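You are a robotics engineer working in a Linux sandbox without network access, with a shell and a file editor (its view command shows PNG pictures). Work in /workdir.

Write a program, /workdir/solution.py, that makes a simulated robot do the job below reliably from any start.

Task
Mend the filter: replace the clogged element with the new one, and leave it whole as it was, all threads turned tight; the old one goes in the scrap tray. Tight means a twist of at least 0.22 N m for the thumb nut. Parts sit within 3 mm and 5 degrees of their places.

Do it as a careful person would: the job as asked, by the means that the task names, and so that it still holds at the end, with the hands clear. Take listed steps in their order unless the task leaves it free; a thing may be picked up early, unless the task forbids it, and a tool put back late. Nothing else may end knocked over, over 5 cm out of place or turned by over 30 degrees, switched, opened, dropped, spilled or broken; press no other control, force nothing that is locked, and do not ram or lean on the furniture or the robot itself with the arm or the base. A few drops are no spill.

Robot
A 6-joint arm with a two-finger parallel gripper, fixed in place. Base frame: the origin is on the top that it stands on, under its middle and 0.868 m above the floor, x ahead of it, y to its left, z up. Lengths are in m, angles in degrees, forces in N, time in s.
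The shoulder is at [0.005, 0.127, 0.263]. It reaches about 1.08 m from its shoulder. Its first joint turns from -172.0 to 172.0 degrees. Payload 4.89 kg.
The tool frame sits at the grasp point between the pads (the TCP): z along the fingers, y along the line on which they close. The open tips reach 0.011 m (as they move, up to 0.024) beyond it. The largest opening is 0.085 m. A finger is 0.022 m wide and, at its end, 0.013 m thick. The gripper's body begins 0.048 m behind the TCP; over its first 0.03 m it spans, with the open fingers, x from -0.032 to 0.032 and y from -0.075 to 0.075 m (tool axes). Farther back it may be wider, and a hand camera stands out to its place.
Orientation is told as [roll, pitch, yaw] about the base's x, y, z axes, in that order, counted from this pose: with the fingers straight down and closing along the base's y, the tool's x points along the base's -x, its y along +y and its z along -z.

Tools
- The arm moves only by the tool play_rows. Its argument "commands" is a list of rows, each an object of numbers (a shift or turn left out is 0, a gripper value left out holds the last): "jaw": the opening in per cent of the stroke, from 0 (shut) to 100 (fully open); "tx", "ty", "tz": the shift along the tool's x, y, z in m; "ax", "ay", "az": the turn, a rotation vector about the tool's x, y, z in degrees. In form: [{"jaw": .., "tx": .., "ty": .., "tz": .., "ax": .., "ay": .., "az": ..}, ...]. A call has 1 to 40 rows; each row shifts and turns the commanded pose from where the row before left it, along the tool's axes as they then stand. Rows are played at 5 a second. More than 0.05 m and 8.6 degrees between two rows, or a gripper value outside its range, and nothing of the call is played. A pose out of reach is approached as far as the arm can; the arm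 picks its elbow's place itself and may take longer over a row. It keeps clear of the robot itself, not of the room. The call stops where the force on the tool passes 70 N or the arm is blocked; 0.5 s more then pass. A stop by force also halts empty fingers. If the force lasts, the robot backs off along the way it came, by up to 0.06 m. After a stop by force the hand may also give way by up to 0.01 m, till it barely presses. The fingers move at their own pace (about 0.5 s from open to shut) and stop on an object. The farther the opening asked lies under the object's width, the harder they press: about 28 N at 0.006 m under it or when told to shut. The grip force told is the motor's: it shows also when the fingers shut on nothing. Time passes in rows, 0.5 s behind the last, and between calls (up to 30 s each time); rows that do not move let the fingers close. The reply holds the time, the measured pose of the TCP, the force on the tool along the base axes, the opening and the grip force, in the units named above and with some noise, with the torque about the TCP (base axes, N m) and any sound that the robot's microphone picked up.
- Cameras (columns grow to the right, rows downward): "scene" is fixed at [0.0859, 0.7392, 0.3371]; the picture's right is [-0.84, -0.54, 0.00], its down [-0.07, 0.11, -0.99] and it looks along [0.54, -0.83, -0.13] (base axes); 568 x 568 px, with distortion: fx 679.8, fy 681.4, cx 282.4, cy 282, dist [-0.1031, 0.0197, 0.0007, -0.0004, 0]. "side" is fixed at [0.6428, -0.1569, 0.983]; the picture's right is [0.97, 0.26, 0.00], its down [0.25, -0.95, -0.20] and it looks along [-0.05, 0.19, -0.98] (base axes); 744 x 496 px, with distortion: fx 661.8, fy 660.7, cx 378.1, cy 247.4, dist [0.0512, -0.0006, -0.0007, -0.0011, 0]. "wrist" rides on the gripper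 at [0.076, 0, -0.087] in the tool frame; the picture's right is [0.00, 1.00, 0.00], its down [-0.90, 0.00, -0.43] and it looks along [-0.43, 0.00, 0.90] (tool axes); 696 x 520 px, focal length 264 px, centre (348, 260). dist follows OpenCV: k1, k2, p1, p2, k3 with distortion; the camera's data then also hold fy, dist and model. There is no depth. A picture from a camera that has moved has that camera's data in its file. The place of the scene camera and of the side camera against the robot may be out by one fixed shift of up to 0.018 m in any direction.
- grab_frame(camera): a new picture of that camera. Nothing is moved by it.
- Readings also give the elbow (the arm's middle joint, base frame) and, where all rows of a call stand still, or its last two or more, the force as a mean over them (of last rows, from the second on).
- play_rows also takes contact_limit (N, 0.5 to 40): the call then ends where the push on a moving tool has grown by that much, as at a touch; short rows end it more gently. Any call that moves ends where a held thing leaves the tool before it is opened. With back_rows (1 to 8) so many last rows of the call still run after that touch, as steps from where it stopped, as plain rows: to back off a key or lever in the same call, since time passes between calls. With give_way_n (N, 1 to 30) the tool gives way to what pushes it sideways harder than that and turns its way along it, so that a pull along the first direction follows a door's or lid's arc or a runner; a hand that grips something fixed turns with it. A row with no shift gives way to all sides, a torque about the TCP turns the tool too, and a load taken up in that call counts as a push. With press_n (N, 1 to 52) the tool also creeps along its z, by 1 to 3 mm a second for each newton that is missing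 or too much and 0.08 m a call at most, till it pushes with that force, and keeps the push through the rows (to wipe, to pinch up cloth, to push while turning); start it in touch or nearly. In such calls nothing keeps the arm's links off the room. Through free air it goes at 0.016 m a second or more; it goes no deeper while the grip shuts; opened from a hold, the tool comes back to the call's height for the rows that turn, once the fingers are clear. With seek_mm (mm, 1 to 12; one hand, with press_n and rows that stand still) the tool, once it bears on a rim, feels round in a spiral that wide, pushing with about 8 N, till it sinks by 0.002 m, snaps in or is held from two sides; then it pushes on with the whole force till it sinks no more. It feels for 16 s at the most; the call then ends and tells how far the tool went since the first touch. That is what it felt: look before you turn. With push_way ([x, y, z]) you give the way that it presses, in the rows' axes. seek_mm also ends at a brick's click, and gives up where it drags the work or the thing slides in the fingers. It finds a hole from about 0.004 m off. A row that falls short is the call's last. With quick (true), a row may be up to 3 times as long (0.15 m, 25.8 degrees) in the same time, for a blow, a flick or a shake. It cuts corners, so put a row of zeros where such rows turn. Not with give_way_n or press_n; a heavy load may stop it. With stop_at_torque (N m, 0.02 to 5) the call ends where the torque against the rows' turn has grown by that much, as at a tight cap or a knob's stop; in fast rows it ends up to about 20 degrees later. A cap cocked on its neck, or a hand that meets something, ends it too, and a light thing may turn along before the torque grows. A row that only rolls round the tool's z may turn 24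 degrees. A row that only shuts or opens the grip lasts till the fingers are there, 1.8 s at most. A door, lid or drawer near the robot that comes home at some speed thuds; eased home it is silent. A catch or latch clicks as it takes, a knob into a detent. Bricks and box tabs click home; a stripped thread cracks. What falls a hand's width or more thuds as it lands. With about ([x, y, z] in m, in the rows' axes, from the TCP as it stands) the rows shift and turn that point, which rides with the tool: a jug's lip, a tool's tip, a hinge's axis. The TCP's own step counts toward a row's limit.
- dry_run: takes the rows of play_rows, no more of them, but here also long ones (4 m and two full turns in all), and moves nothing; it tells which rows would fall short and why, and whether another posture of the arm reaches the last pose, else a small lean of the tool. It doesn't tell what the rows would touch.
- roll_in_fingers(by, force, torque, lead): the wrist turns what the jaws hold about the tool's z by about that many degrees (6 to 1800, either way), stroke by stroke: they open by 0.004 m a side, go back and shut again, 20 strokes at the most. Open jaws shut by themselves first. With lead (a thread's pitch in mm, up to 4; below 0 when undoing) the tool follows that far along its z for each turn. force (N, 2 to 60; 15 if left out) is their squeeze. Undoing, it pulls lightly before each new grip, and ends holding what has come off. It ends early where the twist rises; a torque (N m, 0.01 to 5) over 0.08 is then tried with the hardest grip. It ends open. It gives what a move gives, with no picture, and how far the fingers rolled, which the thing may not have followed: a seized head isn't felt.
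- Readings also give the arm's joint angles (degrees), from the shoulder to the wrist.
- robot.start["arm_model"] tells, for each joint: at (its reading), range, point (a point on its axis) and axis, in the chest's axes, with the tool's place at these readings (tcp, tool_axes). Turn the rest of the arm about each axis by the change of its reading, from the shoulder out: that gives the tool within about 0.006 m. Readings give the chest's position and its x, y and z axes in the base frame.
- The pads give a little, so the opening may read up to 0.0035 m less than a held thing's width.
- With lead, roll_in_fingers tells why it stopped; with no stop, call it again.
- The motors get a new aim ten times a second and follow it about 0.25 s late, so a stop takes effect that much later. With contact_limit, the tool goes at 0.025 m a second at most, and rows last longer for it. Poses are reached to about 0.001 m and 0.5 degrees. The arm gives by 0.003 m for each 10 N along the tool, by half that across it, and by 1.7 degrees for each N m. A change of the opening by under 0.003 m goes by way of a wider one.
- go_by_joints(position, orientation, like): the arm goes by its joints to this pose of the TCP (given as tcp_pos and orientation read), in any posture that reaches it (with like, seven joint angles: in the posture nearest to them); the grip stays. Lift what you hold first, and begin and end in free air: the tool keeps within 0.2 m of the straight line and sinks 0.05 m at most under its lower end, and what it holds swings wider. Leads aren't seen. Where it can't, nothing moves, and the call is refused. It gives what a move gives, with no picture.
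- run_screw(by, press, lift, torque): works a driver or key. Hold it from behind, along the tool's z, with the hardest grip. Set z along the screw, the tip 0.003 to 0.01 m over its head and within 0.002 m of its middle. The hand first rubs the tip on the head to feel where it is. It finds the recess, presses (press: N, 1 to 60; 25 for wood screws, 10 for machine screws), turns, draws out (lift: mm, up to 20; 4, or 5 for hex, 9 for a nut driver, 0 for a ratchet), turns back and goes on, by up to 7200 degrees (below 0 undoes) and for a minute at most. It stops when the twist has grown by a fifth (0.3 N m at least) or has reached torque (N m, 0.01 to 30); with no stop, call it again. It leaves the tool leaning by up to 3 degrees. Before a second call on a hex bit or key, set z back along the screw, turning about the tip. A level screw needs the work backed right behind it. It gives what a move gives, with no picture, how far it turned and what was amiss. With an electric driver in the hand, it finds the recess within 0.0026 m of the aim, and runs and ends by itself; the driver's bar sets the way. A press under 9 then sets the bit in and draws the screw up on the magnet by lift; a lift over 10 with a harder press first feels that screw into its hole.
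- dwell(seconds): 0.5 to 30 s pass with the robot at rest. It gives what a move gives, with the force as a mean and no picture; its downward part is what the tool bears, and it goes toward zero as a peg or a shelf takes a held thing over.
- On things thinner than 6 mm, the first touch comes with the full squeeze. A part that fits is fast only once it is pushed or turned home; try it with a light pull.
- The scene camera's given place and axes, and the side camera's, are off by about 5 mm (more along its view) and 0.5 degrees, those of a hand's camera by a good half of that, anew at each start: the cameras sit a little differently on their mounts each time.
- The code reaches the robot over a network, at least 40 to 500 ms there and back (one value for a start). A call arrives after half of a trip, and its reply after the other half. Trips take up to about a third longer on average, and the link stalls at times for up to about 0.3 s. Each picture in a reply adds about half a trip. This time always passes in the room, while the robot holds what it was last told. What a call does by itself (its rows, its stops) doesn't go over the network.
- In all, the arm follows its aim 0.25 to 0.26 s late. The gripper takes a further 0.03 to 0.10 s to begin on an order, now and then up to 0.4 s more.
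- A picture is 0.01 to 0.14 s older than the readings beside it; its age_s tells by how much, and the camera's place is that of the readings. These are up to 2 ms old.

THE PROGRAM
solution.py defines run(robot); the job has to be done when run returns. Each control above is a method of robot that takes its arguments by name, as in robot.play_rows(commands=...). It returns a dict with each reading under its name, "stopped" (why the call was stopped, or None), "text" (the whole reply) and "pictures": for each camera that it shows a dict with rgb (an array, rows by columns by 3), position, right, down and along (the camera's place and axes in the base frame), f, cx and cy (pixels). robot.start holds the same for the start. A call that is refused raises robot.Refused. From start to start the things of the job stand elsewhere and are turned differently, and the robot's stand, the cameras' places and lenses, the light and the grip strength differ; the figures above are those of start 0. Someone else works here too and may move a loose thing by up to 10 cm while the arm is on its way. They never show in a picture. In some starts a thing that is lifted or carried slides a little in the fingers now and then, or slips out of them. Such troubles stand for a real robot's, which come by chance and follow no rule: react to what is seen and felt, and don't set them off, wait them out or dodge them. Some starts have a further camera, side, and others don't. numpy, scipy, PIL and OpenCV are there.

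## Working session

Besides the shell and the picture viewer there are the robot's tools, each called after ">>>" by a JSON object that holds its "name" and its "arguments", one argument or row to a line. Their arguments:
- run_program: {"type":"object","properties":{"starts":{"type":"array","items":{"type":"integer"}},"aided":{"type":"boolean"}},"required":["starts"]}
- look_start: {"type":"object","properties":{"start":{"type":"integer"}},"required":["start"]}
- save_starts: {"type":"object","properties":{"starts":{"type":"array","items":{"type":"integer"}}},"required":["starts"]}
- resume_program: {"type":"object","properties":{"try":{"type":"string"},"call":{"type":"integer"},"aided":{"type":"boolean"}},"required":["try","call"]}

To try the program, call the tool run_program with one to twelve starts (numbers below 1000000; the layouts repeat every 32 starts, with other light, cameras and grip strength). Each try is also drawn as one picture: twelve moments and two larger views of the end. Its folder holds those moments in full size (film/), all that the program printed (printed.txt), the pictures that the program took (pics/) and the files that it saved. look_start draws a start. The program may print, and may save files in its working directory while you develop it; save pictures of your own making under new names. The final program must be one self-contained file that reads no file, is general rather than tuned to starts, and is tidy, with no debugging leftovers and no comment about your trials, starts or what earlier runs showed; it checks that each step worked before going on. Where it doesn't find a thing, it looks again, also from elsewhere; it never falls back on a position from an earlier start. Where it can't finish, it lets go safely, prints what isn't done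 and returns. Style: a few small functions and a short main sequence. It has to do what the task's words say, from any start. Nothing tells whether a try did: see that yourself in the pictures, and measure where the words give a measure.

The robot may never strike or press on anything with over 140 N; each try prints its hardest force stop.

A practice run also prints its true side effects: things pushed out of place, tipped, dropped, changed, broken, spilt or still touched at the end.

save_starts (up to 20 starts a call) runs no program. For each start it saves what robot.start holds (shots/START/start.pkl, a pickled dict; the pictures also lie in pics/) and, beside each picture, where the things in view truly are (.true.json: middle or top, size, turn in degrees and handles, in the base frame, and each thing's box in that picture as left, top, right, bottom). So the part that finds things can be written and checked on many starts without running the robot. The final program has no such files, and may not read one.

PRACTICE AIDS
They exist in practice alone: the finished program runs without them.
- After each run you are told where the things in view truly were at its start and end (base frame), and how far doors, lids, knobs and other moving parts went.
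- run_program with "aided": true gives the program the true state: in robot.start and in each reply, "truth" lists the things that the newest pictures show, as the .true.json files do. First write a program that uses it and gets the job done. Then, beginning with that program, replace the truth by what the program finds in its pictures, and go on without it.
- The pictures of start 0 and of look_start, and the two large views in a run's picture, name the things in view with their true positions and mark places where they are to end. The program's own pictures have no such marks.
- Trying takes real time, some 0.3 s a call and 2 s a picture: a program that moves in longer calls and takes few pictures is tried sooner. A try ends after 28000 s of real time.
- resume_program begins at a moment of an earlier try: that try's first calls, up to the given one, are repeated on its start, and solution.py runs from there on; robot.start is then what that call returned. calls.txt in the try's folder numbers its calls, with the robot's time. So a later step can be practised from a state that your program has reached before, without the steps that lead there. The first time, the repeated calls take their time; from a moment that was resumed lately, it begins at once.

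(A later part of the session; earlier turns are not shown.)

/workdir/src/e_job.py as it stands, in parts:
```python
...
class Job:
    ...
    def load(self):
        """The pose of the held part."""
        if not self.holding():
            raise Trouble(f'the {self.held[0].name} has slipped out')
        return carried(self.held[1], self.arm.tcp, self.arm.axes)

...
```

>>> {"name": "run_program", "arguments": {
  "starts": [182,183,184,185,186,187,188,189,190,191,192,193]
}}

```text
start 182: the program ran to its end; ended at 751 s after 169 calls; force stops 0; side effects: none; picture: runs/034_start182/film.png
truly, at the start (base frame, m): element middle [1.011, 0.081, 0.027], turned -11.0 degrees; filter bowl middle [0.8, 0.015, 0.073], turned 0.0 degrees; thumb nut middle [0.8, 0.015, 0.116], turned 0.0 degrees; clogged element middle [0.8, 0.015, 0.067], turned 0.0 degrees; scrap tray top [0.63, 0.01, 0.004], turned 0.0 degrees; buffer tray middle [0.48, 0.44, 0.007], turned 0.0 degrees; black plate middle [0.41, 0.25, 0.008], turned -2.0 degrees; infeed tray middle [0.41, 0.25, 0.007], turned 0.0 degrees; black plate middle [0.335, 0.25, 0.008], turned 1.0 degrees; miscut plate middle [0.52, 0.572, 0.004], turned 91.0 degrees; black plate middle [0.484, 0.25, 0.008], turned 0.0 degrees
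truly, at the end (base frame, m): element middle [0.8, 0.015, 0.067], turned -25.0 degrees; filter bowl middle [0.8, 0.016, 0.073], turned 0.0 degrees; thumb nut middle [0.8, 0.015, 0.116], turned -38.0 degrees; clogged element middle [0.634, 0.013, 0.031], turned -1.0 degrees; scrap tray top [0.63, 0.01, 0.004], turned 0.0 degrees; scrap tray middle [0.63, 0.01, 0.011], turned 0.0 degrees; engraved plate middle [0.615, 0.25, 0.008], turned 1.0 degrees; outfeed tray middle [0.69, 0.25, 0.007], turned 0.0 degrees; black plate middle [0.484, 0.25, 0.008], turned 0.0 degrees; top tool cabinet drawer middle [0.785, 0.041, -0.169], slid to 0.0 (shut 0.0, open 0.375); black plate middle [0.41, 0.25, 0.008], turned -2.0 degrees; infeed tray middle [0.41, 0.25, 0.007], turned 0.0 degrees; chip brush middle [0.845, 0.275, 0.008], turned 90.0 degrees; black plate middle [0.335, 0.25, 0.008], turned 1.0 degrees
truly, parts that move: top tool cabinet drawer slides from 0 (shut) to 375 (open) mm: 0 at the start, 0 to 0 on the way, 0 at the end; second tool cabinet drawer slides from 0 (shut) to 375 (open) mm: 0 at the start, 0 to 0 on the way, 0 at the end; gauge lift lever turns from 0 (shut) to 50 (open) degrees: -0 at the start, -0 to -0 on the way, -0 at the end; gauge plunger slides from 0 (shut) to 26 (open) mm: -0 at the start, -0 to -0 on the way, -0 at the end; third tool cabinet drawer slides from 0 (shut) to 375 (open) mm: 0 at the start, 0 to 0 on the way, 0 at the end; bench scale tare button slides from 0 (shut) to 2 (open) mm: -0 at the start, -0 to -0 on the way, -0 at the end
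The filter is mended.

start 183: the program ran to its end; ended at 887 s after 208 calls; force stops 0; side effects: none; picture: runs/034_start183/film.png
truly, at the start (base frame, m): element middle [0.59, 0.078, 0.027], turned -143.0 degrees; filter bowl middle [0.7, 0.085, 0.073], turned -180.0 degrees; thumb nut middle [0.7, 0.085, 0.116], turned -180.0 degrees; clogged element middle [0.7, 0.085, 0.067], turned -180.0 degrees; scrap tray top [0.87, 0.09, 0.004], turned -180.0 degrees; gauge lift lever middle [0.492, -0.321, 0.148], turned to -0.0 degrees (shut 0.0, open 50.0); sanding block middle [0.5, -0.13, 0.015], turned -176.0 degrees; sponge middle [0.34, -0.13, 0.016]; gauge plunger middle [0.54, -0.34, 0.069], slid to -0.0 (shut 0.0, open 0.026); chip brush middle [0.655, -0.175, 0.008], turned -90.0 degrees; bench scale tare button middle [0.265, -0.274, 0.019], slid to -0.0 (shut 0.0, open 0.002)
truly, at the end (base frame, m): element middle [0.7, 0.085, 0.067], turned -145.0 degrees; filter bowl middle [0.7, 0.085, 0.073], turned -180.0 degrees; thumb nut middle [0.7, 0.085, 0.116], turned 136.0 degrees; clogged element middle [0.866, 0.088, 0.031], turned -175.0 degrees; scrap tray top [0.87, 0.09, 0.004], turned 180.0 degrees; scrap tray middle [0.87, 0.09, 0.011], turned 180.0 degrees; engraved plate middle [0.885, -0.15, 0.008], turned -179.0 degrees; outfeed tray middle [0.81, -0.15, 0.007], turned 180.0 degrees; black plate middle [1.016, -0.15, 0.008], turned -179.0 degrees; chip brush middle [0.655, -0.175, 0.008], turned -90.0 degrees; black plate middle [1.09, -0.15, 0.008], turned 178.0 degrees; infeed tray middle [1.09, -0.15, 0.007], turned -180.0 degrees; top tool cabinet drawer middle [0.715, 0.059, -0.169], slid to 0.0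 (shut 0.0, open 0.375); sanding block middle [0.5, -0.13, 0.015], turned -176.0 degrees; engraving bit middle [0.754, -0.36, 0.032], turned -180.0 degrees; bit block middle [0.77, -0.36, 0.012], turned -180.0 degrees
truly, parts that move: gauge lift lever turns from 0 (shut) to 50 (open) degrees: -0 at the start, -0 to -0 on the way, -0 at the end; gauge plunger slides from 0 (shut) to 26 (open) mm: -0 at the start, -0 to -0 on the way, -0 at the end; bench scale tare button slides from 0 (shut) to 2 (open) mm: -0 at the start, -0 to -0 on the way, -0 at the end; top tool cabinet drawer slides from 0 (shut) to 375 (open) mm: 0 at the start, 0 to 0 on the way, 0 at the end; second tool cabinet drawer slides from 0 (shut) to 375 (open) mm: 0 at the start, 0 to 0 on the way, 0 at the end
Trying again: the thumb nut has slipped out
Trying again: the clogged element is stuck on the filter
Trying again: stopped in row 18: the held thing left the tool; the commanded pose is now the measured one
The filter is mended.

start 184: the program ran to its end; ended at 848 s after 196 calls; force stops 0; side effects: none; picture: runs/034_start184/film.png
truly, at the start (base frame, m): element middle [0.439, -0.049, 0.027], turned -46.0 degrees; filter bowl middle [0.6, -0.015, 0.073], turned -180.0 degrees; thumb nut middle [0.6, -0.015, 0.116], turned -180.0 degrees; clogged element middle [0.6, -0.015, 0.067], turned -180.0 degrees; scrap tray top [0.77, -0.01, 0.004], turned -180.0 degrees; outfeed tray middle [0.71, -0.25, 0.007], turned 180.0 degrees; scrap tray middle [0.77, -0.01, 0.011], turned -180.0 degrees; chip brush middle [0.555, -0.275, 0.008], turned -90.0 degrees; engraved plate middle [0.785, -0.25, 0.008], turned -179.0 degrees; sanding block middle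 [0.4, -0.23, 0.015], turned -176.0 degrees; gauge lift lever middle [0.392, -0.421, 0.148], turned to -0.0 degrees (shut 0.0, open 50.0)
truly, at the end (base frame, m): element middle [0.6, -0.015, 0.067], turned -87.0 degrees; filter bowl middle [0.599, -0.015, 0.073], turned 180.0 degrees; thumb nut middle [0.6, -0.015, 0.116], turned 158.0 degrees; clogged element middle [0.763, -0.01, 0.031], turned 180.0 degrees; scrap tray top [0.77, -0.01, 0.004], turned -180.0 degrees; scrap tray middle [0.77, -0.01, 0.011], turned -180.0 degrees; engraved plate middle [0.785, -0.25, 0.008], turned -179.0 degrees; outfeed tray middle [0.71, -0.25, 0.007], turned 180.0 degrees; black plate middle [0.916, -0.25, 0.008], turned -179.0 degrees; chip brush middle [0.555, -0.275, 0.008], turned -90.0 degrees; black plate middle [0.99, -0.25, 0.008], turned 178.0 degrees; infeed tray middle [0.99, -0.25, 0.007], turned -180.0 degrees; top tool cabinet drawer middle [0.615, -0.041, -0.169], slid to 0.0 (shut 0.0, open 0.375); black plate middle [1.065, -0.25, 0.008], turned -179.0 degrees; sanding block middle [0.4, -0.23, 0.015], turned -176.0 degrees; engraving bit middle [0.718, -0.46, 0.032], turned -180.0 degrees
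truly, parts that move: gauge lift lever turns from 0 (shut) to 50 (open) degrees: -0 at the start, -0 to -0 on the way, -0 at the end; top tool cabinet drawer slides from 0 (shut) to 375 (open) mm: 0 at the start, 0 to 0 on the way, 0 at the end; second tool cabinet drawer slides from 0 (shut) to 375 (open) mm: 0 at the start, 0 to 0 on the way, 0 at the end; gauge plunger slides from 0 (shut) to 26 (open) mm: -0 at the start, -0 to -0 on the way, -0 at the end; third tool cabinet drawer slides from 0 (shut) to 375 (open) mm: 0 at the start, 0 to 0 on the way, 0 at the end; bench scale tare button slides from 0 (shut) to 2 (open) mm: -0 at the start, -0 to -0 on the way, -0 at the end
Trying again: the new element does not go down
The filter is mended.

start 185: the program ran to its end; ended at 847 s after 204 calls; force stops 0; side effects: none; picture: runs/034_start185/film.png
truly, at the start (base frame, m): element middle [0.471, 0.035, 0.027], turned 149.0 degrees; filter bowl middle [0.6, 0.085, 0.073], turned 180.0 degrees; thumb nut middle [0.6, 0.085, 0.116], turned 180.0 degrees; clogged element middle [0.6, 0.085, 0.067], turned 180.0 degrees; scrap tray top [0.77, 0.09, 0.004], turned 180.0 degrees; gauge lift lever middle [0.392, -0.322, 0.148], turned to -0.0 degrees (shut 0.0, open 50.0); gauge plunger middle [0.44, -0.34, 0.069], slid to -0.0 (shut 0.0, open 0.026); sanding block middle [0.4, -0.13, 0.015], turned -176.0 degrees; sponge middle [0.24, -0.13, 0.016]; chip brush middle [0.555, -0.175, 0.008], turned -90.0 degrees; bench scale tare button middle [0.165, -0.274, 0.019], slid to -0.0 (shut 0.0, open 0.002)
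truly, at the end (base frame, m): element middle [0.6, 0.085, 0.067], turned 117.0 degrees; filter bowl middle [0.599, 0.085, 0.073], turned -36.0 degrees; thumb nut middle [0.6, 0.085, 0.116], turned 151.0 degrees; clogged element middle [0.768, 0.092, 0.031], turned -180.0 degrees; scrap tray top [0.77, 0.09, 0.004], turned 180.0 degrees; scrap tray middle [0.77, 0.09, 0.011], turned 180.0 degrees; engraved plate middle [0.785, -0.15, 0.008], turned -179.0 degrees; outfeed tray middle [0.71, -0.151, 0.007], turned -180.0 degrees; black plate middle [0.916, -0.15, 0.008], turned -180.0 degrees; black plate middle [0.99, -0.15, 0.008], turned 178.0 degrees; chip brush middle [0.555, -0.175, 0.008], turned -90.0 degrees; infeed tray middle [0.99, -0.15, 0.007], turned 180.0 degrees; top tool cabinet drawer middle [0.615, 0.058, -0.169], slid to 0.0 (shut 0.0, open 0.375); black plate middle [1.065, -0.15, 0.008], turned -179.0 degrees; sanding block middle [0.4, -0.13, 0.015], turned -176.0 degrees; engraving bit middle [0.718, -0.36, 0.032], turned 180.0 degrees
truly, parts that move: gauge lift lever turns from 0 (shut) to 50 (open) degrees: -0 at the start, -0 to -0 on the way, -0 at the end; gauge plunger slides from 0 (shut) to 26 (open) mm: -0 at the start, -0 to -0 on the way, -0 at the end; bench scale tare button slides from 0 (shut) to 2 (open) mm: -0 at the start, -0 to -0 on the way, -0 at the end; top tool cabinet drawer slides from 0 (shut) to 375 (open) mm: 0 at the start, 0 to 0 on the way, 0 at the end; second tool cabinet drawer slides from 0 (shut) to 375 (open) mm: 0 at the start, 0 to 0 on the way, 0 at the end
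Trying again: stopped in row 8: the held thing left the tool; the commanded pose is now the measured one
The filter is mended.

start 186: the program ran to its end; ended at 832 s after 169 calls; force stops 0; side effects: none; picture: runs/034_start186/film.png
truly, at the start (base frame, m): element middle [0.359, -0.481, 0.027], turned -46.0 degrees; filter bowl middle [0.484, -0.506, 0.073], turned 135.0 degrees; thumb nut middle [0.484, -0.506, 0.116], turned 135.0 degrees; clogged element middle [0.484, -0.506, 0.067], turned 135.0 degrees; scrap tray top [0.608, -0.622, 0.004], turned 135.0 degrees
truly, at the end (base frame, m): element middle [0.484, -0.506, 0.067], turned -61.0 degrees; filter bowl middle [0.485, -0.505, 0.073], turned 134.0 degrees; thumb nut middle [0.484, -0.506, 0.116], turned 60.0 degrees; clogged element middle [0.606, -0.619, 0.031], turned 135.0 degrees; scrap tray top [0.608, -0.622, 0.004], turned 135.0 degrees; scrap tray middle [0.608, -0.622, 0.011], turned 135.0 degrees; engraved plate middle [0.449, -0.803, 0.008], turned 136.0 degrees; outfeed tray middle [0.396, -0.75, 0.007], turned 135.0 degrees; black plate middle [0.542, -0.895, 0.008], turned 135.0 degrees; top tool cabinet drawer middle [0.476, -0.535, -0.169], slid to 0.0 (shut 0.0, open 0.375); black plate middle [0.594, -0.948, 0.008], turned 133.0 degrees; infeed tray middle [0.594, -0.948, 0.007], turned 135.0 degrees; chip brush middle [0.269, -0.658, 0.008], turned -135.0 degrees; black plate middle [0.647, -1.001, 0.008], turned 136.0 degrees
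truly, parts that move: top tool cabinet drawer slides from 0 (shut) to 375 (open) mm: 0 at the start, 0 to 0 on the way, 0 at the end; second tool cabinet drawer slides from 0 (shut) to 375 (open) mm: 0 at the start, 0 to 0 on the way, 0 at the end; gauge lift lever turns from 0 (shut) to 50 (open) degrees: -0 at the start, -0 to -0 on the way, -0 at the end; gauge plunger slides from 0 (shut) to 26 (open) mm: -0 at the start, -0 to -0 on the way, -0 at the end
The filter is mended.

start 187: the program ran to its end; ended at 938 s after 234 calls; force stops 0; side effects: none; picture: runs/034_start187/film.png
truly, at the start (base frame, m): element middle [0.305, -0.341, 0.027], turned -53.0 degrees; filter bowl middle [0.414, -0.435, 0.073], turned 135.0 degrees; thumb nut middle [0.414, -0.435, 0.116], turned 135.0 degrees; clogged element middle [0.414, -0.435, 0.067], turned 135.0 degrees; scrap tray top [0.537, -0.552, 0.004], turned 135.0 degrees; gauge lift lever middle [-0.02, -0.575, 0.148], turned to -0.0 degrees (shut 0.0, open 50.0); gauge plunger middle [0.0, -0.622, 0.069], slid to -0.0 (shut 0.0, open 0.026); sanding block middle [0.12, -0.445, 0.015], turned 139.0 degrees; chip brush middle [0.198, -0.587, 0.008], turned -135.0 degrees; sponge middle [0.007, -0.332, 0.016]; engraving bit middle [0.137, -0.788, 0.032], turned 135.0 degrees; bench scale middle [-0.17, -0.481, 0.009], turned 135.0 degrees; outfeed tray middle [0.325, -0.679, 0.007], turned 135.0 degrees; engraving bit middle [0.16, -0.81, 0.032], turned 135.0 degrees; bit block middle [0.148, -0.799, 0.012], turned 135.0 degrees; emergency stop middle [0.012, -0.861, 0.1], slid to 0.0 (shut 0.0, open 0.008)
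truly, at the end (base frame, m): element middle [0.414, -0.435, 0.067], turned -24.0 degrees; filter bowl middle [0.413, -0.434, 0.073], turned 94.0 degrees; thumb nut middle [0.414, -0.435, 0.116], turned 115.0 degrees; clogged element middle [0.538, -0.548, 0.031], turned 135.0 degrees; scrap tray top [0.537, -0.552, 0.004], turned 135.0 degrees; scrap tray middle [0.537, -0.552, 0.011], turned 135.0 degrees; engraved plate middle [0.378, -0.732, 0.008], turned 136.0 degrees; outfeed tray middle [0.325, -0.679, 0.007], turned 135.0 degrees; black plate middle [0.471, -0.824, 0.008], turned 135.0 degrees; chip brush middle [0.198, -0.587, 0.008], turned -135.0 degrees; black plate middle [0.523, -0.877, 0.008], turned 133.0 degrees; infeed tray middle [0.523, -0.877, 0.007], turned 135.0 degrees; top tool cabinet drawer middle [0.406, -0.464, -0.169], slid to 0.0 (shut 0.0, open 0.375); black plate middle [0.576, -0.93, 0.008], turned 136.0 degrees; sanding block middle [0.12, -0.445, 0.015], turned 139.0 degrees; engraving bit middle [0.182, -0.833, 0.032], turned 135.0 degrees
truly, parts that move: gauge lift lever turns from 0 (shut) to 50 (open) degrees: -0 at the start, -0 to -0 on the way, -0 at the end; gauge plunger slides from 0 (shut) to 26 (open) mm: -0 at the start, -0 to -0 on the way, -0 at the end; emergency stop slides from 0 (shut) to 8 (open) mm: 0 at the start, 0 to 0 on the way, 0 at the end; top tool cabinet drawer slides from 0 (shut) to 375 (open) mm: 0 at the start, 0 to 0 on the way, 0 at the end; second tool cabinet drawer slides from 0 (shut) to 375 (open) mm: 0 at the start, 0 to 0 on the way, 0 at the end; third tool cabinet drawer slides from 0 (shut) to 375 (open) mm: 0 at the start, 0 to 0 on the way, 0 at the end
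Trying again: the bowl does not go down
Trying again: out of reach, approached as far as the arm can
Trying again: stopped in row 9: the held thing left the tool; the commanded pose is now the measured one
The filter is mended.

start 188: the program ran to its end; ended at 760 s after 169 calls; force stops 0; side effects: none; picture: runs/034_start188/film.png
truly, at the start (base frame, m): element middle [0.05, 0.567, 0.027], turned -26.0 degrees; filter bowl middle [0.015, 0.7, 0.073], turned -90.0 degrees; thumb nut middle [0.015, 0.7, 0.116], turned -90.0 degrees; clogged element middle [0.015, 0.7, 0.067], turned -90.0 degrees; scrap tray top [0.01, 0.87, 0.004], turned -90.0 degrees; gauge lift lever middle [0.421, 0.492, 0.148], turned to -0.0 degrees (shut 0.0, open 50.0); gauge plunger middle [0.44, 0.54, 0.069], slid to -0.0 (shut 0.0, open 0.026); bench scale middle [0.46, 0.32, 0.009], turned -90.0 degrees; bench scale tare button middle [0.374, 0.265, 0.019], slid to -0.0 (shut 0.0, open 0.002); sanding block middle [0.23, 0.5, 0.015], turned -86.0 degrees; sponge middle [0.23, 0.34, 0.016]; emergency stop middle [0.601, 0.717, 0.1], slid to 0.0 (shut 0.0, open 0.008); chip brush middle [0.275, 0.655, 0.008], turned 0.0 degrees; engraving bit middle [0.46, 0.754, 0.032], turned -90.0 degrees; engraving bit middle [0.46, 0.786, 0.032], turned -90.0 degrees; bit block middle [0.46, 0.77, 0.012], turned -90.0 degrees
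truly, at the end (base frame, m): element middle [0.015, 0.7, 0.067], turned -42.0 degrees; filter bowl middle [0.014, 0.7, 0.073], turned -90.0 degrees; thumb nut middle [0.015, 0.7, 0.116], turned 63.0 degrees; clogged element middle [0.011, 0.865, 0.031], turned -90.0 degrees; scrap tray top [0.01, 0.87, 0.004], turned -90.0 degrees; scrap tray middle [0.01, 0.87, 0.011], turned -90.0 degrees; engraved plate middle [0.25, 0.885, 0.008], turned -89.0 degrees; outfeed tray middle [0.25, 0.81, 0.007], turned -90.0 degrees; black plate middle [0.25, 1.016, 0.008], turned -90.0 degrees; chip brush middle [0.275, 0.655, 0.008], turned 0.0 degrees; black plate middle [0.25, 1.09, 0.008], turned -92.0 degrees; infeed tray middle [0.25, 1.09, 0.007], turned -90.0 degrees; top tool cabinet drawer middle [0.042, 0.715, -0.169], slid to 0.0 (shut 0.0, open 0.375); black plate middle [0.25, 1.165, 0.008], turned -89.0 degrees; sanding block middle [0.23, 0.5, 0.015], turned -86.0 degrees; engraving bit middle [0.46, 0.818, 0.032], turned -90.0 degrees
truly, parts that move: gauge lift lever turns from 0 (shut) to 50 (open) degrees: -0 at the start, -0 to -0 on the way, -0 at the end; gauge plunger slides from 0 (shut) to 26 (open) mm: -0 at the start, -0 to -0 on the way, -0 at the end; bench scale tare button slides from 0 (shut) to 2 (open) mm: -0 at the start, -0 to -0 on the way, -0 at the end; emergency stop slides from 0 (shut) to 8 (open) mm: 0 at the start, 0 to 0 on the way, 0 at the end; top tool cabinet drawer slides from 0 (shut) to 375 (open) mm: 0 at the start, 0 to 0 on the way, 0 at the end; second tool cabinet drawer slides from 0 (shut) to 375 (open) mm: 0 at the start, 0 to 0 on the way, 0 at the end
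The filter is mended.

start 189: the program ran to its end; ended at 766 s after 169 calls; force stops 0; side effects: none; picture: runs/034_start189/film.png
truly, at the start (base frame, m): element middle [0.93, 0.132, 0.027], turned -174.0 degrees; filter bowl middle [0.8, 0.015, 0.073], turned 0.0 degrees; thumb nut middle [0.8, 0.015, 0.116], turned 0.0 degrees; clogged element middle [0.8, 0.015, 0.067], turned 0.0 degrees; scrap tray top [0.63, 0.01, 0.004], turned 0.0 degrees; scrap tray middle [0.63, 0.01, 0.011], turned 0.0 degrees
truly, at the end (base frame, m): element middle [0.8, 0.015, 0.067], turned 162.0 degrees; filter bowl middle [0.801, 0.015, 0.073], turned 1.0 degrees; thumb nut middle [0.8, 0.015, 0.116], turned -46.0 degrees; clogged element middle [0.633, 0.014, 0.031], turned 0.0 degrees; scrap tray top [0.63, 0.01, 0.004], turned 0.0 degrees; scrap tray middle [0.63, 0.01, 0.011], turned 0.0 degrees; engraved plate middle [0.615, 0.25, 0.008], turned 1.0 degrees; outfeed tray middle [0.69, 0.25, 0.007], turned 0.0 degrees; black plate middle [0.484, 0.25, 0.008], turned 0.0 degrees; black plate middle [0.41, 0.25, 0.008], turned -2.0 degrees; infeed tray middle [0.41, 0.25, 0.007], turned 0.0 degrees; chip brush middle [0.845, 0.275, 0.008], turned 90.0 degrees; top tool cabinet drawer middle [0.785, 0.041, -0.169], slid to 0.0 (shut 0.0, open 0.375); black plate middle [0.335, 0.25, 0.008], turned 1.0 degrees; engraving bit middle [0.682, 0.46, 0.032], turned 0.0 degrees; sanding block middle [1.0, 0.23, 0.015], turned 4.0 degrees
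truly, parts that move: top tool cabinet drawer slides from 0 (shut) to 375 (open) mm: 0 at the start, 0 to 0 on the way, 0 at the end; second tool cabinet drawer slides from 0 (shut) to 375 (open) mm: 0 at the start, 0 to 0 on the way, 0 at the end; gauge lift lever turns from 0 (shut) to 50 (open) degrees: -0 at the start, -0 to -0 on the way, -0 at the end; gauge plunger slides from 0 (shut) to 26 (open) mm: -0 at the start, -0 to -0 on the way, -0 at the end
The filter is mended.

start 190: the program ran to its end; ended at 1019 s after 235 calls; force stops 0; side effects: none; picture: runs/034_start190/film.png
truly, at the start (base frame, m): element middle [0.049, 0.436, 0.027], turned 114.0 degrees; filter bowl middle [0.015, 0.7, 0.073], turned -90.0 degrees; thumb nut middle [0.015, 0.7, 0.116], turned -90.0 degrees; clogged element middle [0.015, 0.7, 0.067], turned -90.0 degrees; scrap tray top [0.01, 0.87, 0.004], turned -90.0 degrees; gauge lift lever middle [0.421, 0.492, 0.148], turned to -0.0 degrees (shut 0.0, open 50.0); gauge plunger middle [0.44, 0.54, 0.069], slid to -0.0 (shut 0.0, open 0.026); sanding block middle [0.23, 0.5, 0.015], turned -86.0 degrees; chip brush middle [0.275, 0.655, 0.008], turned 0.0 degrees; sponge middle [0.23, 0.34, 0.016]; engraving bit middle [0.46, 0.754, 0.032], turned -90.0 degrees; outfeed tray middle [0.25, 0.81, 0.007], turned -90.0 degrees; engraving bit middle [0.46, 0.786, 0.032], turned -90.0 degrees; bit block middle [0.46, 0.77, 0.012], turned -90.0 degrees; emergency stop middle [0.601, 0.717, 0.1], slid to 0.0 (shut 0.0, open 0.008); engraving bit middle [0.46, 0.818, 0.032], turned -90.0 degrees
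truly, at the end (base frame, m): element middle [0.015, 0.7, 0.067], turned -113.0 degrees; filter bowl middle [0.015, 0.699, 0.073], turned -89.0 degrees; thumb nut middle [0.015, 0.7, 0.116], turned -169.0 degrees; clogged element middle [0.012, 0.867, 0.031], turned -90.0 degrees; scrap tray top [0.01, 0.87, 0.004], turned -90.0 degrees; scrap tray middle [0.01, 0.87, 0.011], turned -90.0 degrees; engraved plate middle [0.25, 0.885, 0.008], turned -89.0 degrees; outfeed tray middle [0.25, 0.81, 0.007], turned -90.0 degrees; black plate middle [0.25, 1.016, 0.008], turned -90.0 degrees; chip brush middle [0.275, 0.655, 0.008], turned 0.0 degrees; black plate middle [0.25, 1.09, 0.008], turned -92.0 degrees; infeed tray middle [0.25, 1.09, 0.007], turned -90.0 degrees; top tool cabinet drawer middle [0.042, 0.715, -0.169], slid to 0.0 (shut 0.0, open 0.375); black plate middle [0.25, 1.165, 0.008], turned -89.0 degrees; sanding block middle [0.23, 0.5, 0.015], turned -86.0 degrees; engraving bit middle [0.46, 0.818, 0.032], turned -90.0 degrees
truly, parts that move: gauge lift lever turns from 0 (shut) to 50 (open) degrees: -0 at the start, -0 to -0 on the way, -0 at the end; gauge plunger slides from 0 (shut) to 26 (open) mm: -0 at the start, -0 to -0 on the way, -0 at the end; emergency stop slides from 0 (shut) to 8 (open) mm: 0 at the start, 0 to 0 on the way, 0 at the end; top tool cabinet drawer slides from 0 (shut) to 375 (open) mm: 0 at the start, 0 to 0 on the way, 0 at the end; second tool cabinet drawer slides from 0 (shut) to 375 (open) mm: 0 at the start, 0 to 0 on the way, 0 at the end; third tool cabinet drawer slides from 0 (shut) to 375 (open) mm: 0 at the start, 0 to 0 on the way, 0 at the end; bench scale tare button slides from 0 (shut) to 2 (open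) mm: -0 at the start, -0 to -0 on the way, -0 at the end
Trying again: the new element does not go down
Trying again: the bowl has moved
The filter is mended.

start 191: the program ran to its end; ended at 779 s after 169 calls; force stops 0; side effects: none; picture: runs/034_start191/film.png
truly, at the start (base frame, m): element middle [0.0, 0.549, 0.027], turned -97.0 degrees; filter bowl middle [0.015, 0.7, 0.073], turned -90.0 degrees; thumb nut middle [0.015, 0.7, 0.116], turned -90.0 degrees; clogged element middle [0.015, 0.7, 0.067], turned -90.0 degrees; scrap tray top [0.01, 0.87, 0.004], turned -90.0 degrees; sanding block middle [0.23, 0.5, 0.015], turned -86.0 degrees; chip brush middle [0.275, 0.655, 0.008], turned 0.0 degrees; scrap tray middle [0.01, 0.87, 0.011], turned -90.0 degrees; gauge lift lever middle [0.421, 0.492, 0.148], turned to -0.0 degrees (shut 0.0, open 50.0); sponge middle [0.23, 0.34, 0.016]
truly, at the end (base frame, m): element middle [0.015, 0.7, 0.067], turned -111.0 degrees; filter bowl middle [0.015, 0.701, 0.073], turned -90.0 degrees; thumb nut middle [0.015, 0.7, 0.116], turned -118.0 degrees; clogged element middle [0.014, 0.867, 0.031], turned -90.0 degrees; scrap tray top [0.01, 0.87, 0.004], turned -90.0 degrees; scrap tray middle [0.01, 0.87, 0.011], turned -90.0 degrees; engraved plate middle [0.25, 0.885, 0.008], turned -89.0 degrees; outfeed tray middle [0.25, 0.81, 0.007], turned -90.0 degrees; black plate middle [0.25, 1.016, 0.008], turned -90.0 degrees; black plate middle [0.25, 1.09, 0.008], turned -92.0 degrees; chip brush middle [0.275, 0.655, 0.008], turned 0.0 degrees; infeed tray middle [0.25, 1.09, 0.007], turned -90.0 degrees; top tool cabinet drawer middle [0.042, 0.715, -0.169], slid to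 0.0 (shut 0.0, open 0.375); black plate middle [0.25, 1.165, 0.008], turned -89.0 degrees; sanding block middle [0.23, 0.5, 0.015], turned -86.0 degrees; engraving bit middle [0.46, 0.818, 0.032], turned -90.0 degrees
truly, parts that move: gauge lift lever turns from 0 (shut) to 50 (open) degrees: -0 at the start, -0 to -0 on the way, -0 at the end; top tool cabinet drawer slides from 0 (shut) to 375 (open) mm: 0 at the start, 0 to 0 on the way, 0 at the end; second tool cabinet drawer slides from 0 (shut) to 375 (open) mm: 0 at the start, 0 to 0 on the way, 0 at the end; gauge plunger slides from 0 (shut) to 26 (open) mm: -0 at the start, -0 to -0 on the way, -0 at the end; third tool cabinet drawer slides from 0 (shut) to 375 (open) mm: 0 at the start, 0 to 0 on the way, 0 at the end; bench scale tare button slides from 0 (shut) to 2 (open) mm: -0 at the start, -0 to -0 on the way, -0 at the end
The filter is mended.

start 192: the program ran to its end; ended at 770 s after 169 calls; force stops 0; side effects: none; picture: runs/034_start192/film.png
truly, at the start (base frame, m): element middle [0.543, 0.017, 0.027], turned 57.0 degrees; filter bowl middle [0.7, -0.015, 0.073], turned 180.0 degrees; thumb nut middle [0.7, -0.015, 0.116], turned 180.0 degrees; clogged element middle [0.7, -0.015, 0.067], turned 180.0 degrees; scrap tray top [0.87, -0.01, 0.004], turned 180.0 degrees
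truly, at the end (base frame, m): element middle [0.7, -0.015, 0.067], turned 57.0 degrees; filter bowl middle [0.7, -0.015, 0.073], turned -180.0 degrees; thumb nut middle [0.7, -0.015, 0.116], turned -41.0 degrees; clogged element middle [0.867, -0.008, 0.031], turned -180.0 degrees; scrap tray top [0.87, -0.01, 0.004], turned 180.0 degrees; scrap tray middle [0.87, -0.01, 0.011], turned 180.0 degrees; engraved plate middle [0.885, -0.25, 0.008], turned -179.0 degrees; outfeed tray middle [0.81, -0.25, 0.007], turned 180.0 degrees; black plate middle [1.016, -0.25, 0.008], turned -180.0 degrees; chip brush middle [0.655, -0.275, 0.008], turned -90.0 degrees; black plate middle [1.09, -0.25, 0.008], turned 178.0 degrees; infeed tray middle [1.09, -0.25, 0.007], turned 180.0 degrees; top tool cabinet drawer middle [0.715, -0.042, -0.169], slid to 0.0 (shut 0.0, open 0.375); black plate middle [1.165, -0.25, 0.008], turned -179.0 degrees; sanding block middle [0.5, -0.23, 0.015], turned -176.0 degrees; engraving bit middle [0.818, -0.46, 0.032], turned 180.0 degrees
truly, parts that move: top tool cabinet drawer slides from 0 (shut) to 375 (open) mm: 0 at the start, 0 to 0 on the way, 0 at the end; second tool cabinet drawer slides from 0 (shut) to 375 (open) mm: 0 at the start, 0 to 0 on the way, 0 at the end; gauge lift lever turns from 0 (shut) to 50 (open) degrees: -0 at the start, -0 to -0 on the way, -0 at the end; gauge plunger slides from 0 (shut) to 26 (open) mm: -0 at the start, -0 to -0 on the way, -0 at the end; third tool cabinet drawer slides from 0 (shut) to 375 (open) mm: 0 at the start, 0 to 0 on the way, 0 at the end; bench scale tare button slides from 0 (shut) to 2 (open) mm: -0 at the start, -0 to -0 on the way, -0 at the end
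The filter is mended.

start 193: the program ran to its end; ended at 821 s after 184 calls; force stops 0; side effects: none; picture: runs/034_start193/film.png
truly, at the start (base frame, m): element middle [0.455, -0.414, 0.027], turned -95.0 degrees; filter bowl middle [0.484, -0.506, 0.073], turned 135.0 degrees; thumb nut middle [0.484, -0.506, 0.116], turned 135.0 degrees; clogged element middle [0.484, -0.506, 0.067], turned 135.0 degrees; scrap tray top [0.608, -0.622, 0.004], turned 135.0 degrees; sponge middle [0.078, -0.403, 0.016]; sanding block middle [0.191, -0.516, 0.015], turned 139.0 degrees; gauge lift lever middle [0.05, -0.646, 0.148], turned to -0.0 degrees (shut 0.0, open 50.0); gauge plunger middle [0.071, -0.693, 0.069], slid to -0.0 (shut 0.0, open 0.026); chip brush middle [0.269, -0.658, 0.008], turned -135.0 degrees
truly, at the end (base frame, m): element middle [0.484, -0.505, 0.067], turned -96.0 degrees; filter bowl middle [0.484, -0.506, 0.073], turned 135.0 degrees; thumb nut middle [0.484, -0.506, 0.116], turned 65.0 degrees; clogged element middle [0.601, -0.622, 0.031], turned 135.0 degrees; scrap tray top [0.608, -0.622, 0.004], turned 135.0 degrees; scrap tray middle [0.608, -0.622, 0.011], turned 135.0 degrees; engraved plate middle [0.449, -0.803, 0.008], turned 136.0 degrees; outfeed tray middle [0.396, -0.75, 0.007], turned 135.0 degrees; black plate middle [0.542, -0.895, 0.008], turned 136.0 degrees; chip brush middle [0.269, -0.658, 0.008], turned -135.0 degrees; black plate middle [0.594, -0.948, 0.008], turned 133.0 degrees; infeed tray middle [0.594, -0.948, 0.007], turned 135.0 degrees; top tool cabinet drawer middle [0.476, -0.535, -0.169], slid to 0.0 (shut 0.0, open 0.375); black plate middle [0.647, -1.001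, 0.008], turned 136.0 degrees; sanding block middle [0.191, -0.516, 0.015], turned 139.0 degrees; engraving bit middle [0.253, -0.904, 0.032], turned 135.0 degrees
truly, parts that move: gauge lift lever turns from 0 (shut) to 50 (open) degrees: -0 at the start, -0 to -0 on the way, -0 at the end; gauge plunger slides from 0 (shut) to 26 (open) mm: -0 at the start, -0 to -0 on the way, -0 at the end; top tool cabinet drawer slides from 0 (shut) to 375 (open) mm: 0 at the start, 0 to 0 on the way, 0 at the end; second tool cabinet drawer slides from 0 (shut) to 375 (open) mm: 0 at the start, 0 to 0 on the way, 0 at the end; third tool cabinet drawer slides from 0 (shut) to 375 (open) mm: 0 at the start, 0 to 0 on the way, 0 at the end
Trying again: the thumb nut has moved
The filter is mended.
```

```bash
cd /workdir; ls runs/034_start184 runs/034_start184/pics | head -20; head -5 runs/034_start184/calls.txt | cut -c1-200; for s in 184 187 190; do echo $s; grep -n "seek" runs/034_start$s/calls.txt | cut -c1-260; done
```

```text
runs/034_start184:
calls.txt
film
film.png
pics
printed.txt
solution.py

runs/034_start184/pics:
000_scene.json
000_scene.png
000_side.json
000_side.png
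000_wrist.json
000_wrist.png
004_wrist.json
004_wrist.png
007_wrist.json
007_wrist.png
010_wrist.json
1 1.2 s dwell
2 10.3 s play_rows
3 10.5 s grab_frame
4 13.5 s play_rows
5 14.8 s play_rows
184
187
190
```

```bash
cd /workdir; cat > dev/t42.py <<'EOF'
import sys,glob,json,cv2,numpy as np
# wrist pictures of an unaided run in which the fingers are closed high up (carrying), plus the next ones
for run in sys.argv[1:]:
    fs=sorted(glob.glob(f'runs/{run}/pics/*_wrist.png'))
    print(run,[(f.split('/')[-1][:3],round(json.load(open(f[:-3]+'json'))['position'][2],2)) for f in fs][8:])
EOF
python dev/t42.py 034_start184 034_start187 034_start190
```

```text
034_start184 [('023', 0.34), ('026', 0.32), ('048', 0.21), ('050', 0.23), ('053', 0.27), ('055', 0.27), ('070', 0.23), ('072', 0.24), ('075', 0.27), ('077', 0.26), ('078', 0.26), ('092', 0.23), ('095', 0.23), ('096', 0.23), ('098', 0.23), ('100', 0.22), ('104', 0.19), ('108', 0.15), ('110', 0.28), ('123', 0.25), ('126', 0.25), ('128', 0.24), ('130', 0.23), ('134', 0.18), ('138', 0.14), ('140', 0.27), ('149', 0.26), ('151', 0.27), ('153', 0.25), ('155', 0.23), ('159', 0.19), ('163', 0.14), ('165', 0.27), ('174', 0.27), ('176', 0.27), ('178', 0.24), ('180', 0.21), ('184', 0.15), ('188', 0.11), ('190', 0.24), ('198', 0.32), ('200', 0.33), ('216', 0.32), ('218', 0.33), ('221', 0.24), ('223', 0.23), ('224', 0.23)]
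034_start187 [('024', 0.34), ('027', 0.31), ('049', 0.21), ('051', 0.2), ('054', 0.27), ('056', 0.27), ('071', 0.23), ('073', 0.23), ('076', 0.27), ('078', 0.27), ('079', 0.27), ('093', 0.23), ('096', 0.23), ('097', 0.23), ('099', 0.23), ('102', 0.22), ('105', 0.18), ('109', 0.14), ('112', 0.27), ('120', 0.27), ('123', 0.27), ('125', 0.24), ('127', 0.23), ('131', 0.19), ('135', 0.15), ('137', 0.28), ('149', 0.22), ('151', 0.22), ('154', 0.23), ('156', 0.22), ('159', 0.2), ('174', 0.24), ('176', 0.24), ('180', 0.19), ('184', 0.15), ('191', 0.3), ('193', 0.31), ('195', 0.26), ('198', 0.26), ('201', 0.19), ('205', 0.14), ('207', 0.28), ('216', 0.27), ('218', 0.27), ('220', 0.23), ('222', 0.21), ('226', 0.14), ('230', 0.11), ('232', 0.24), ('240', 0.32), ('242', 0.32), ('258', 0.32), ('261', 0.32), ('263', 0.25), ('265', 0.23), ('266', 0.23)]
034_start190 [('024', 0.34), ('027', 0.31), ('049', 0.21), ('051', 0.21), ('054', 0.27), ('056', 0.27), ('071', 0.23), ('073', 0.23), ('076', 0.26), ('078', 0.26), ('079', 0.26), ('093', 0.23), ('096', 0.23), ('097', 0.23), ('099', 0.23), ('102', 0.23), ('105', 0.17), ('109', 0.14), ('112', 0.27), ('124', 0.22), ('126', 0.23), ('130', 0.1), ('140', 0.23), ('143', 0.23), ('146', 0.18), ('150', 0.14), ('152', 0.27), ('161', 0.26), ('164', 0.26), ('166', 0.24), ('168', 0.23), ('171', 0.19), ('177', 0.23), ('179', 0.23), ('181', 0.23), ('183', 0.23), ('186', 0.19), ('191', 0.14), ('193', 0.27), ('202', 0.27), ('204', 0.26), ('206', 0.22), ('208', 0.21), ('212', 0.16), ('222', 0.21), ('224', 0.21), ('228', 0.14), ('232', 0.11), ('234', 0.24), ('242', 0.32), ('244', 0.32), ('260', 0.32), ('262', 0.32), ('265', 0.24), ('267', 0.23), ('268', 0.23)]
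```

```bash
cd /workdir; python - <<'EOF'
import cv2,numpy as np
rows=[]
for run,ns in (('034_start184',(108,110,123,126)),('034_start187',(135,137,149,151)),('034_start190',(109,112,124,126))):
    rows.append(np.hstack([cv2.imread(f'runs/{run}/pics/{n:03d}_wrist.png')[90:420,180:520] for n in ns]))
cv2.imwrite('dev/o.png',np.vstack(rows))
EOF
```

```text
(no output)
```

View /workdir/dev/o.png

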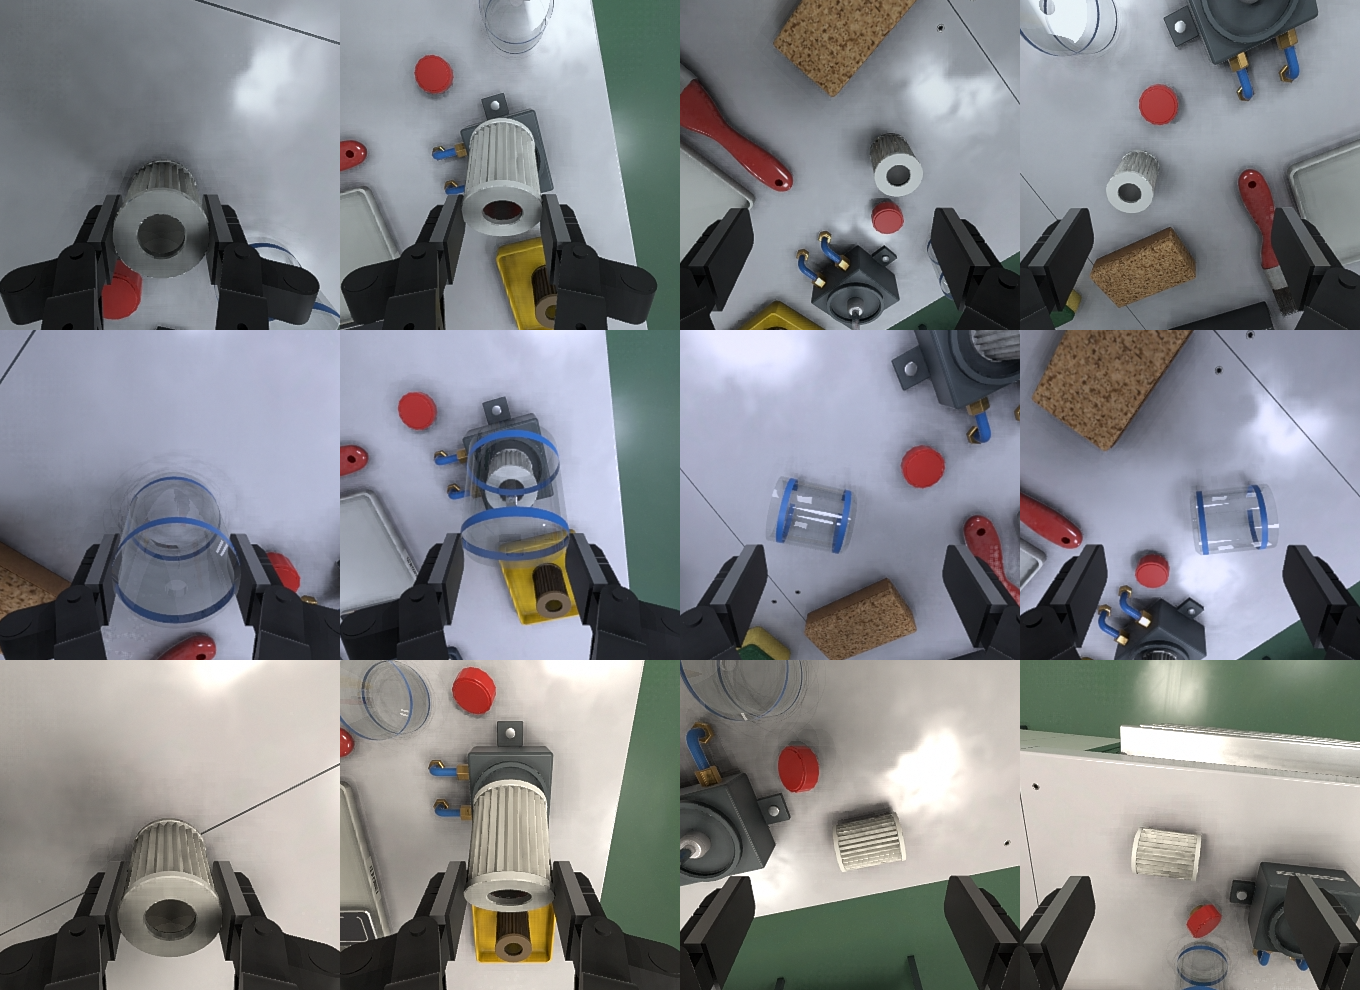

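```bash
cd /workdir; cp solution.py dev/final_034.py; cat dev/src_032/[a-x]_*.py dev/harness.py > solution.py
```

```text
(no output)
```

>>> {"name": "run_program", "arguments": {
  "starts": [184,183],
  "aided": true
}}

```text
start 184: the program ran to its end; ended at 748 s after 169 calls; force stops 0; side effects: none; picture: runs/035_start184/film.png
truly, at the start (base frame, m): element middle [0.439, -0.049, 0.027], turned -46.0 degrees; filter bowl middle [0.6, -0.015, 0.073], turned -180.0 degrees; thumb nut middle [0.6, -0.015, 0.116], turned -180.0 degrees; clogged element middle [0.6, -0.015, 0.067], turned -180.0 degrees; scrap tray top [0.77, -0.01, 0.004], turned -180.0 degrees; outfeed tray middle [0.71, -0.25, 0.007], turned 180.0 degrees; scrap tray middle [0.77, -0.01, 0.011], turned -180.0 degrees; chip brush middle [0.555, -0.275, 0.008], turned -90.0 degrees; engraved plate middle [0.785, -0.25, 0.008], turned -179.0 degrees; sanding block middle [0.4, -0.23, 0.015], turned -176.0 degrees; gauge lift lever middle [0.392, -0.421, 0.148], turned to -0.0 degrees (shut 0.0, open 50.0)
truly, at the end (base frame, m): element middle [0.6, -0.015, 0.067], turned -76.0 degrees; filter bowl middle [0.599, -0.015, 0.073], turned -180.0 degrees; thumb nut middle [0.6, -0.015, 0.116], turned 142.0 degrees; clogged element middle [0.766, -0.013, 0.031], turned 178.0 degrees; scrap tray top [0.77, -0.01, 0.004], turned 180.0 degrees; scrap tray middle [0.77, -0.01, 0.011], turned 180.0 degrees; engraved plate middle [0.785, -0.25, 0.008], turned -179.0 degrees; outfeed tray middle [0.71, -0.25, 0.007], turned 180.0 degrees; black plate middle [0.916, -0.25, 0.008], turned -179.0 degrees; chip brush middle [0.555, -0.275, 0.008], turned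 -90.0 degrees; black plate middle [0.99, -0.25, 0.008], turned 178.0 degrees; infeed tray middle [0.99, -0.25, 0.007], turned -180.0 degrees; top tool cabinet drawer middle [0.615, -0.041, -0.169], slid to 0.0 (shut 0.0, open 0.375); black plate middle [1.065, -0.25, 0.008], turned -179.0 degrees; sanding block middle [0.4, -0.23, 0.015], turned -176.0 degrees; engraving bit middle [0.718, -0.46, 0.032], turned -180.0 degrees
truly, parts that move: gauge lift lever turns from 0 (shut) to 50 (open) degrees: -0 at the start, -0 to -0 on the way, -0 at the end; top tool cabinet drawer slides from 0 (shut) to 375 (open) mm: 0 at the start, 0 to 0 on the way, 0 at the end; second tool cabinet drawer slides from 0 (shut) to 375 (open) mm: 0 at the start, 0 to 0 on the way, 0 at the end; gauge plunger slides from 0 (shut) to 26 (open) mm: -0 at the start, -0 to -0 on the way, -0 at the end; third tool cabinet drawer slides from 0 (shut) to 375 (open) mm: 0 at the start, 0 to 0 on the way, 0 at the end; bench scale tare button slides from 0 (shut) to 2 (open) mm: -0 at the start, -0 to -0 on the way, -0 at the end
The filter is mended.

start 183: the program ran to its end; ended at 832 s after 197 calls; force stops 0; side effects: filter scrap was pushed out of place; picture: runs/035_start183/film.png
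truly, at the start (base frame, m): element middle [0.59, 0.078, 0.027], turned -143.0 degrees; filter bowl middle [0.7, 0.085, 0.073], turned -180.0 degrees; thumb nut middle [0.7, 0.085, 0.116], turned -180.0 degrees; clogged element middle [0.7, 0.085, 0.067], turned -180.0 degrees; scrap tray top [0.87, 0.09, 0.004], turned -180.0 degrees; gauge lift lever middle [0.492, -0.321, 0.148], turned to -0.0 degrees (shut 0.0, open 50.0); sanding block middle [0.5, -0.13, 0.015], turned -176.0 degrees; sponge middle [0.34, -0.13, 0.016]; gauge plunger middle [0.54, -0.34, 0.069], slid to -0.0 (shut 0.0, open 0.026); chip brush middle [0.655, -0.175, 0.008], turned -90.0 degrees; bench scale tare button middle [0.265, -0.274, 0.019], slid to -0.0 (shut 0.0, open 0.002)
truly, at the end (base frame, m): element middle [0.7, 0.085, 0.067], turned -143.0 degrees; filter bowl middle [0.7, 0.085, 0.073], turned -177.0 degrees; thumb nut middle [0.7, 0.085, 0.116], turned -26.0 degrees; clogged element middle [0.815, -0.001, 0.024], turned 102.0 degrees; scrap tray top [0.833, 0.03, 0.004], turned -167.0 degrees; scrap tray middle [0.833, 0.03, 0.011], turned -167.0 degrees; outfeed tray middle [0.81, -0.15, 0.007], turned 180.0 degrees; engraved plate middle [0.885, -0.15, 0.008], turned -179.0 degrees; chip brush middle [0.655, -0.175, 0.008], turned -90.0 degrees; black plate middle [1.016, -0.15, 0.008], turned -179.0 degrees; black plate middle [1.09, -0.15, 0.008], turned 178.0 degrees; sanding block middle [0.5, -0.13, 0.015], turned -176.0 degrees; engraving bit middle [0.786, -0.36, 0.032], turned -180.0 degrees; engraving bit middle [0.818, -0.36, 0.032], turned -180.0 degrees; infeed tray middle [1.09, -0.15, 0.007], turned -180.0 degrees; top tool cabinet drawer middle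 [0.715, 0.059, -0.169], slid to 0.0 (shut 0.0, open 0.375)
truly, parts that move: gauge lift lever turns from 0 (shut) to 50 (open) degrees: -0 at the start, -0 to -0 on the way, -0 at the end; gauge plunger slides from 0 (shut) to 26 (open) mm: -0 at the start, -0 to -0 on the way, -0 at the end; bench scale tare button slides from 0 (shut) to 2 (open) mm: -0 at the start, -0 to -0 on the way, -0 at the end; top tool cabinet drawer slides from 0 (shut) to 375 (open) mm: 0 at the start, 0 to 0 on the way, 0 at the end; second tool cabinet drawer slides from 0 (shut) to 375 (open) mm: 0 at the start, 0 to 0 on the way, 0 at the end
Trying again: something is in the way of the clogged element
Trying again: stopped in row 9: the held thing left the tool; the commanded pose is now the measured one
The filter is mended.
```

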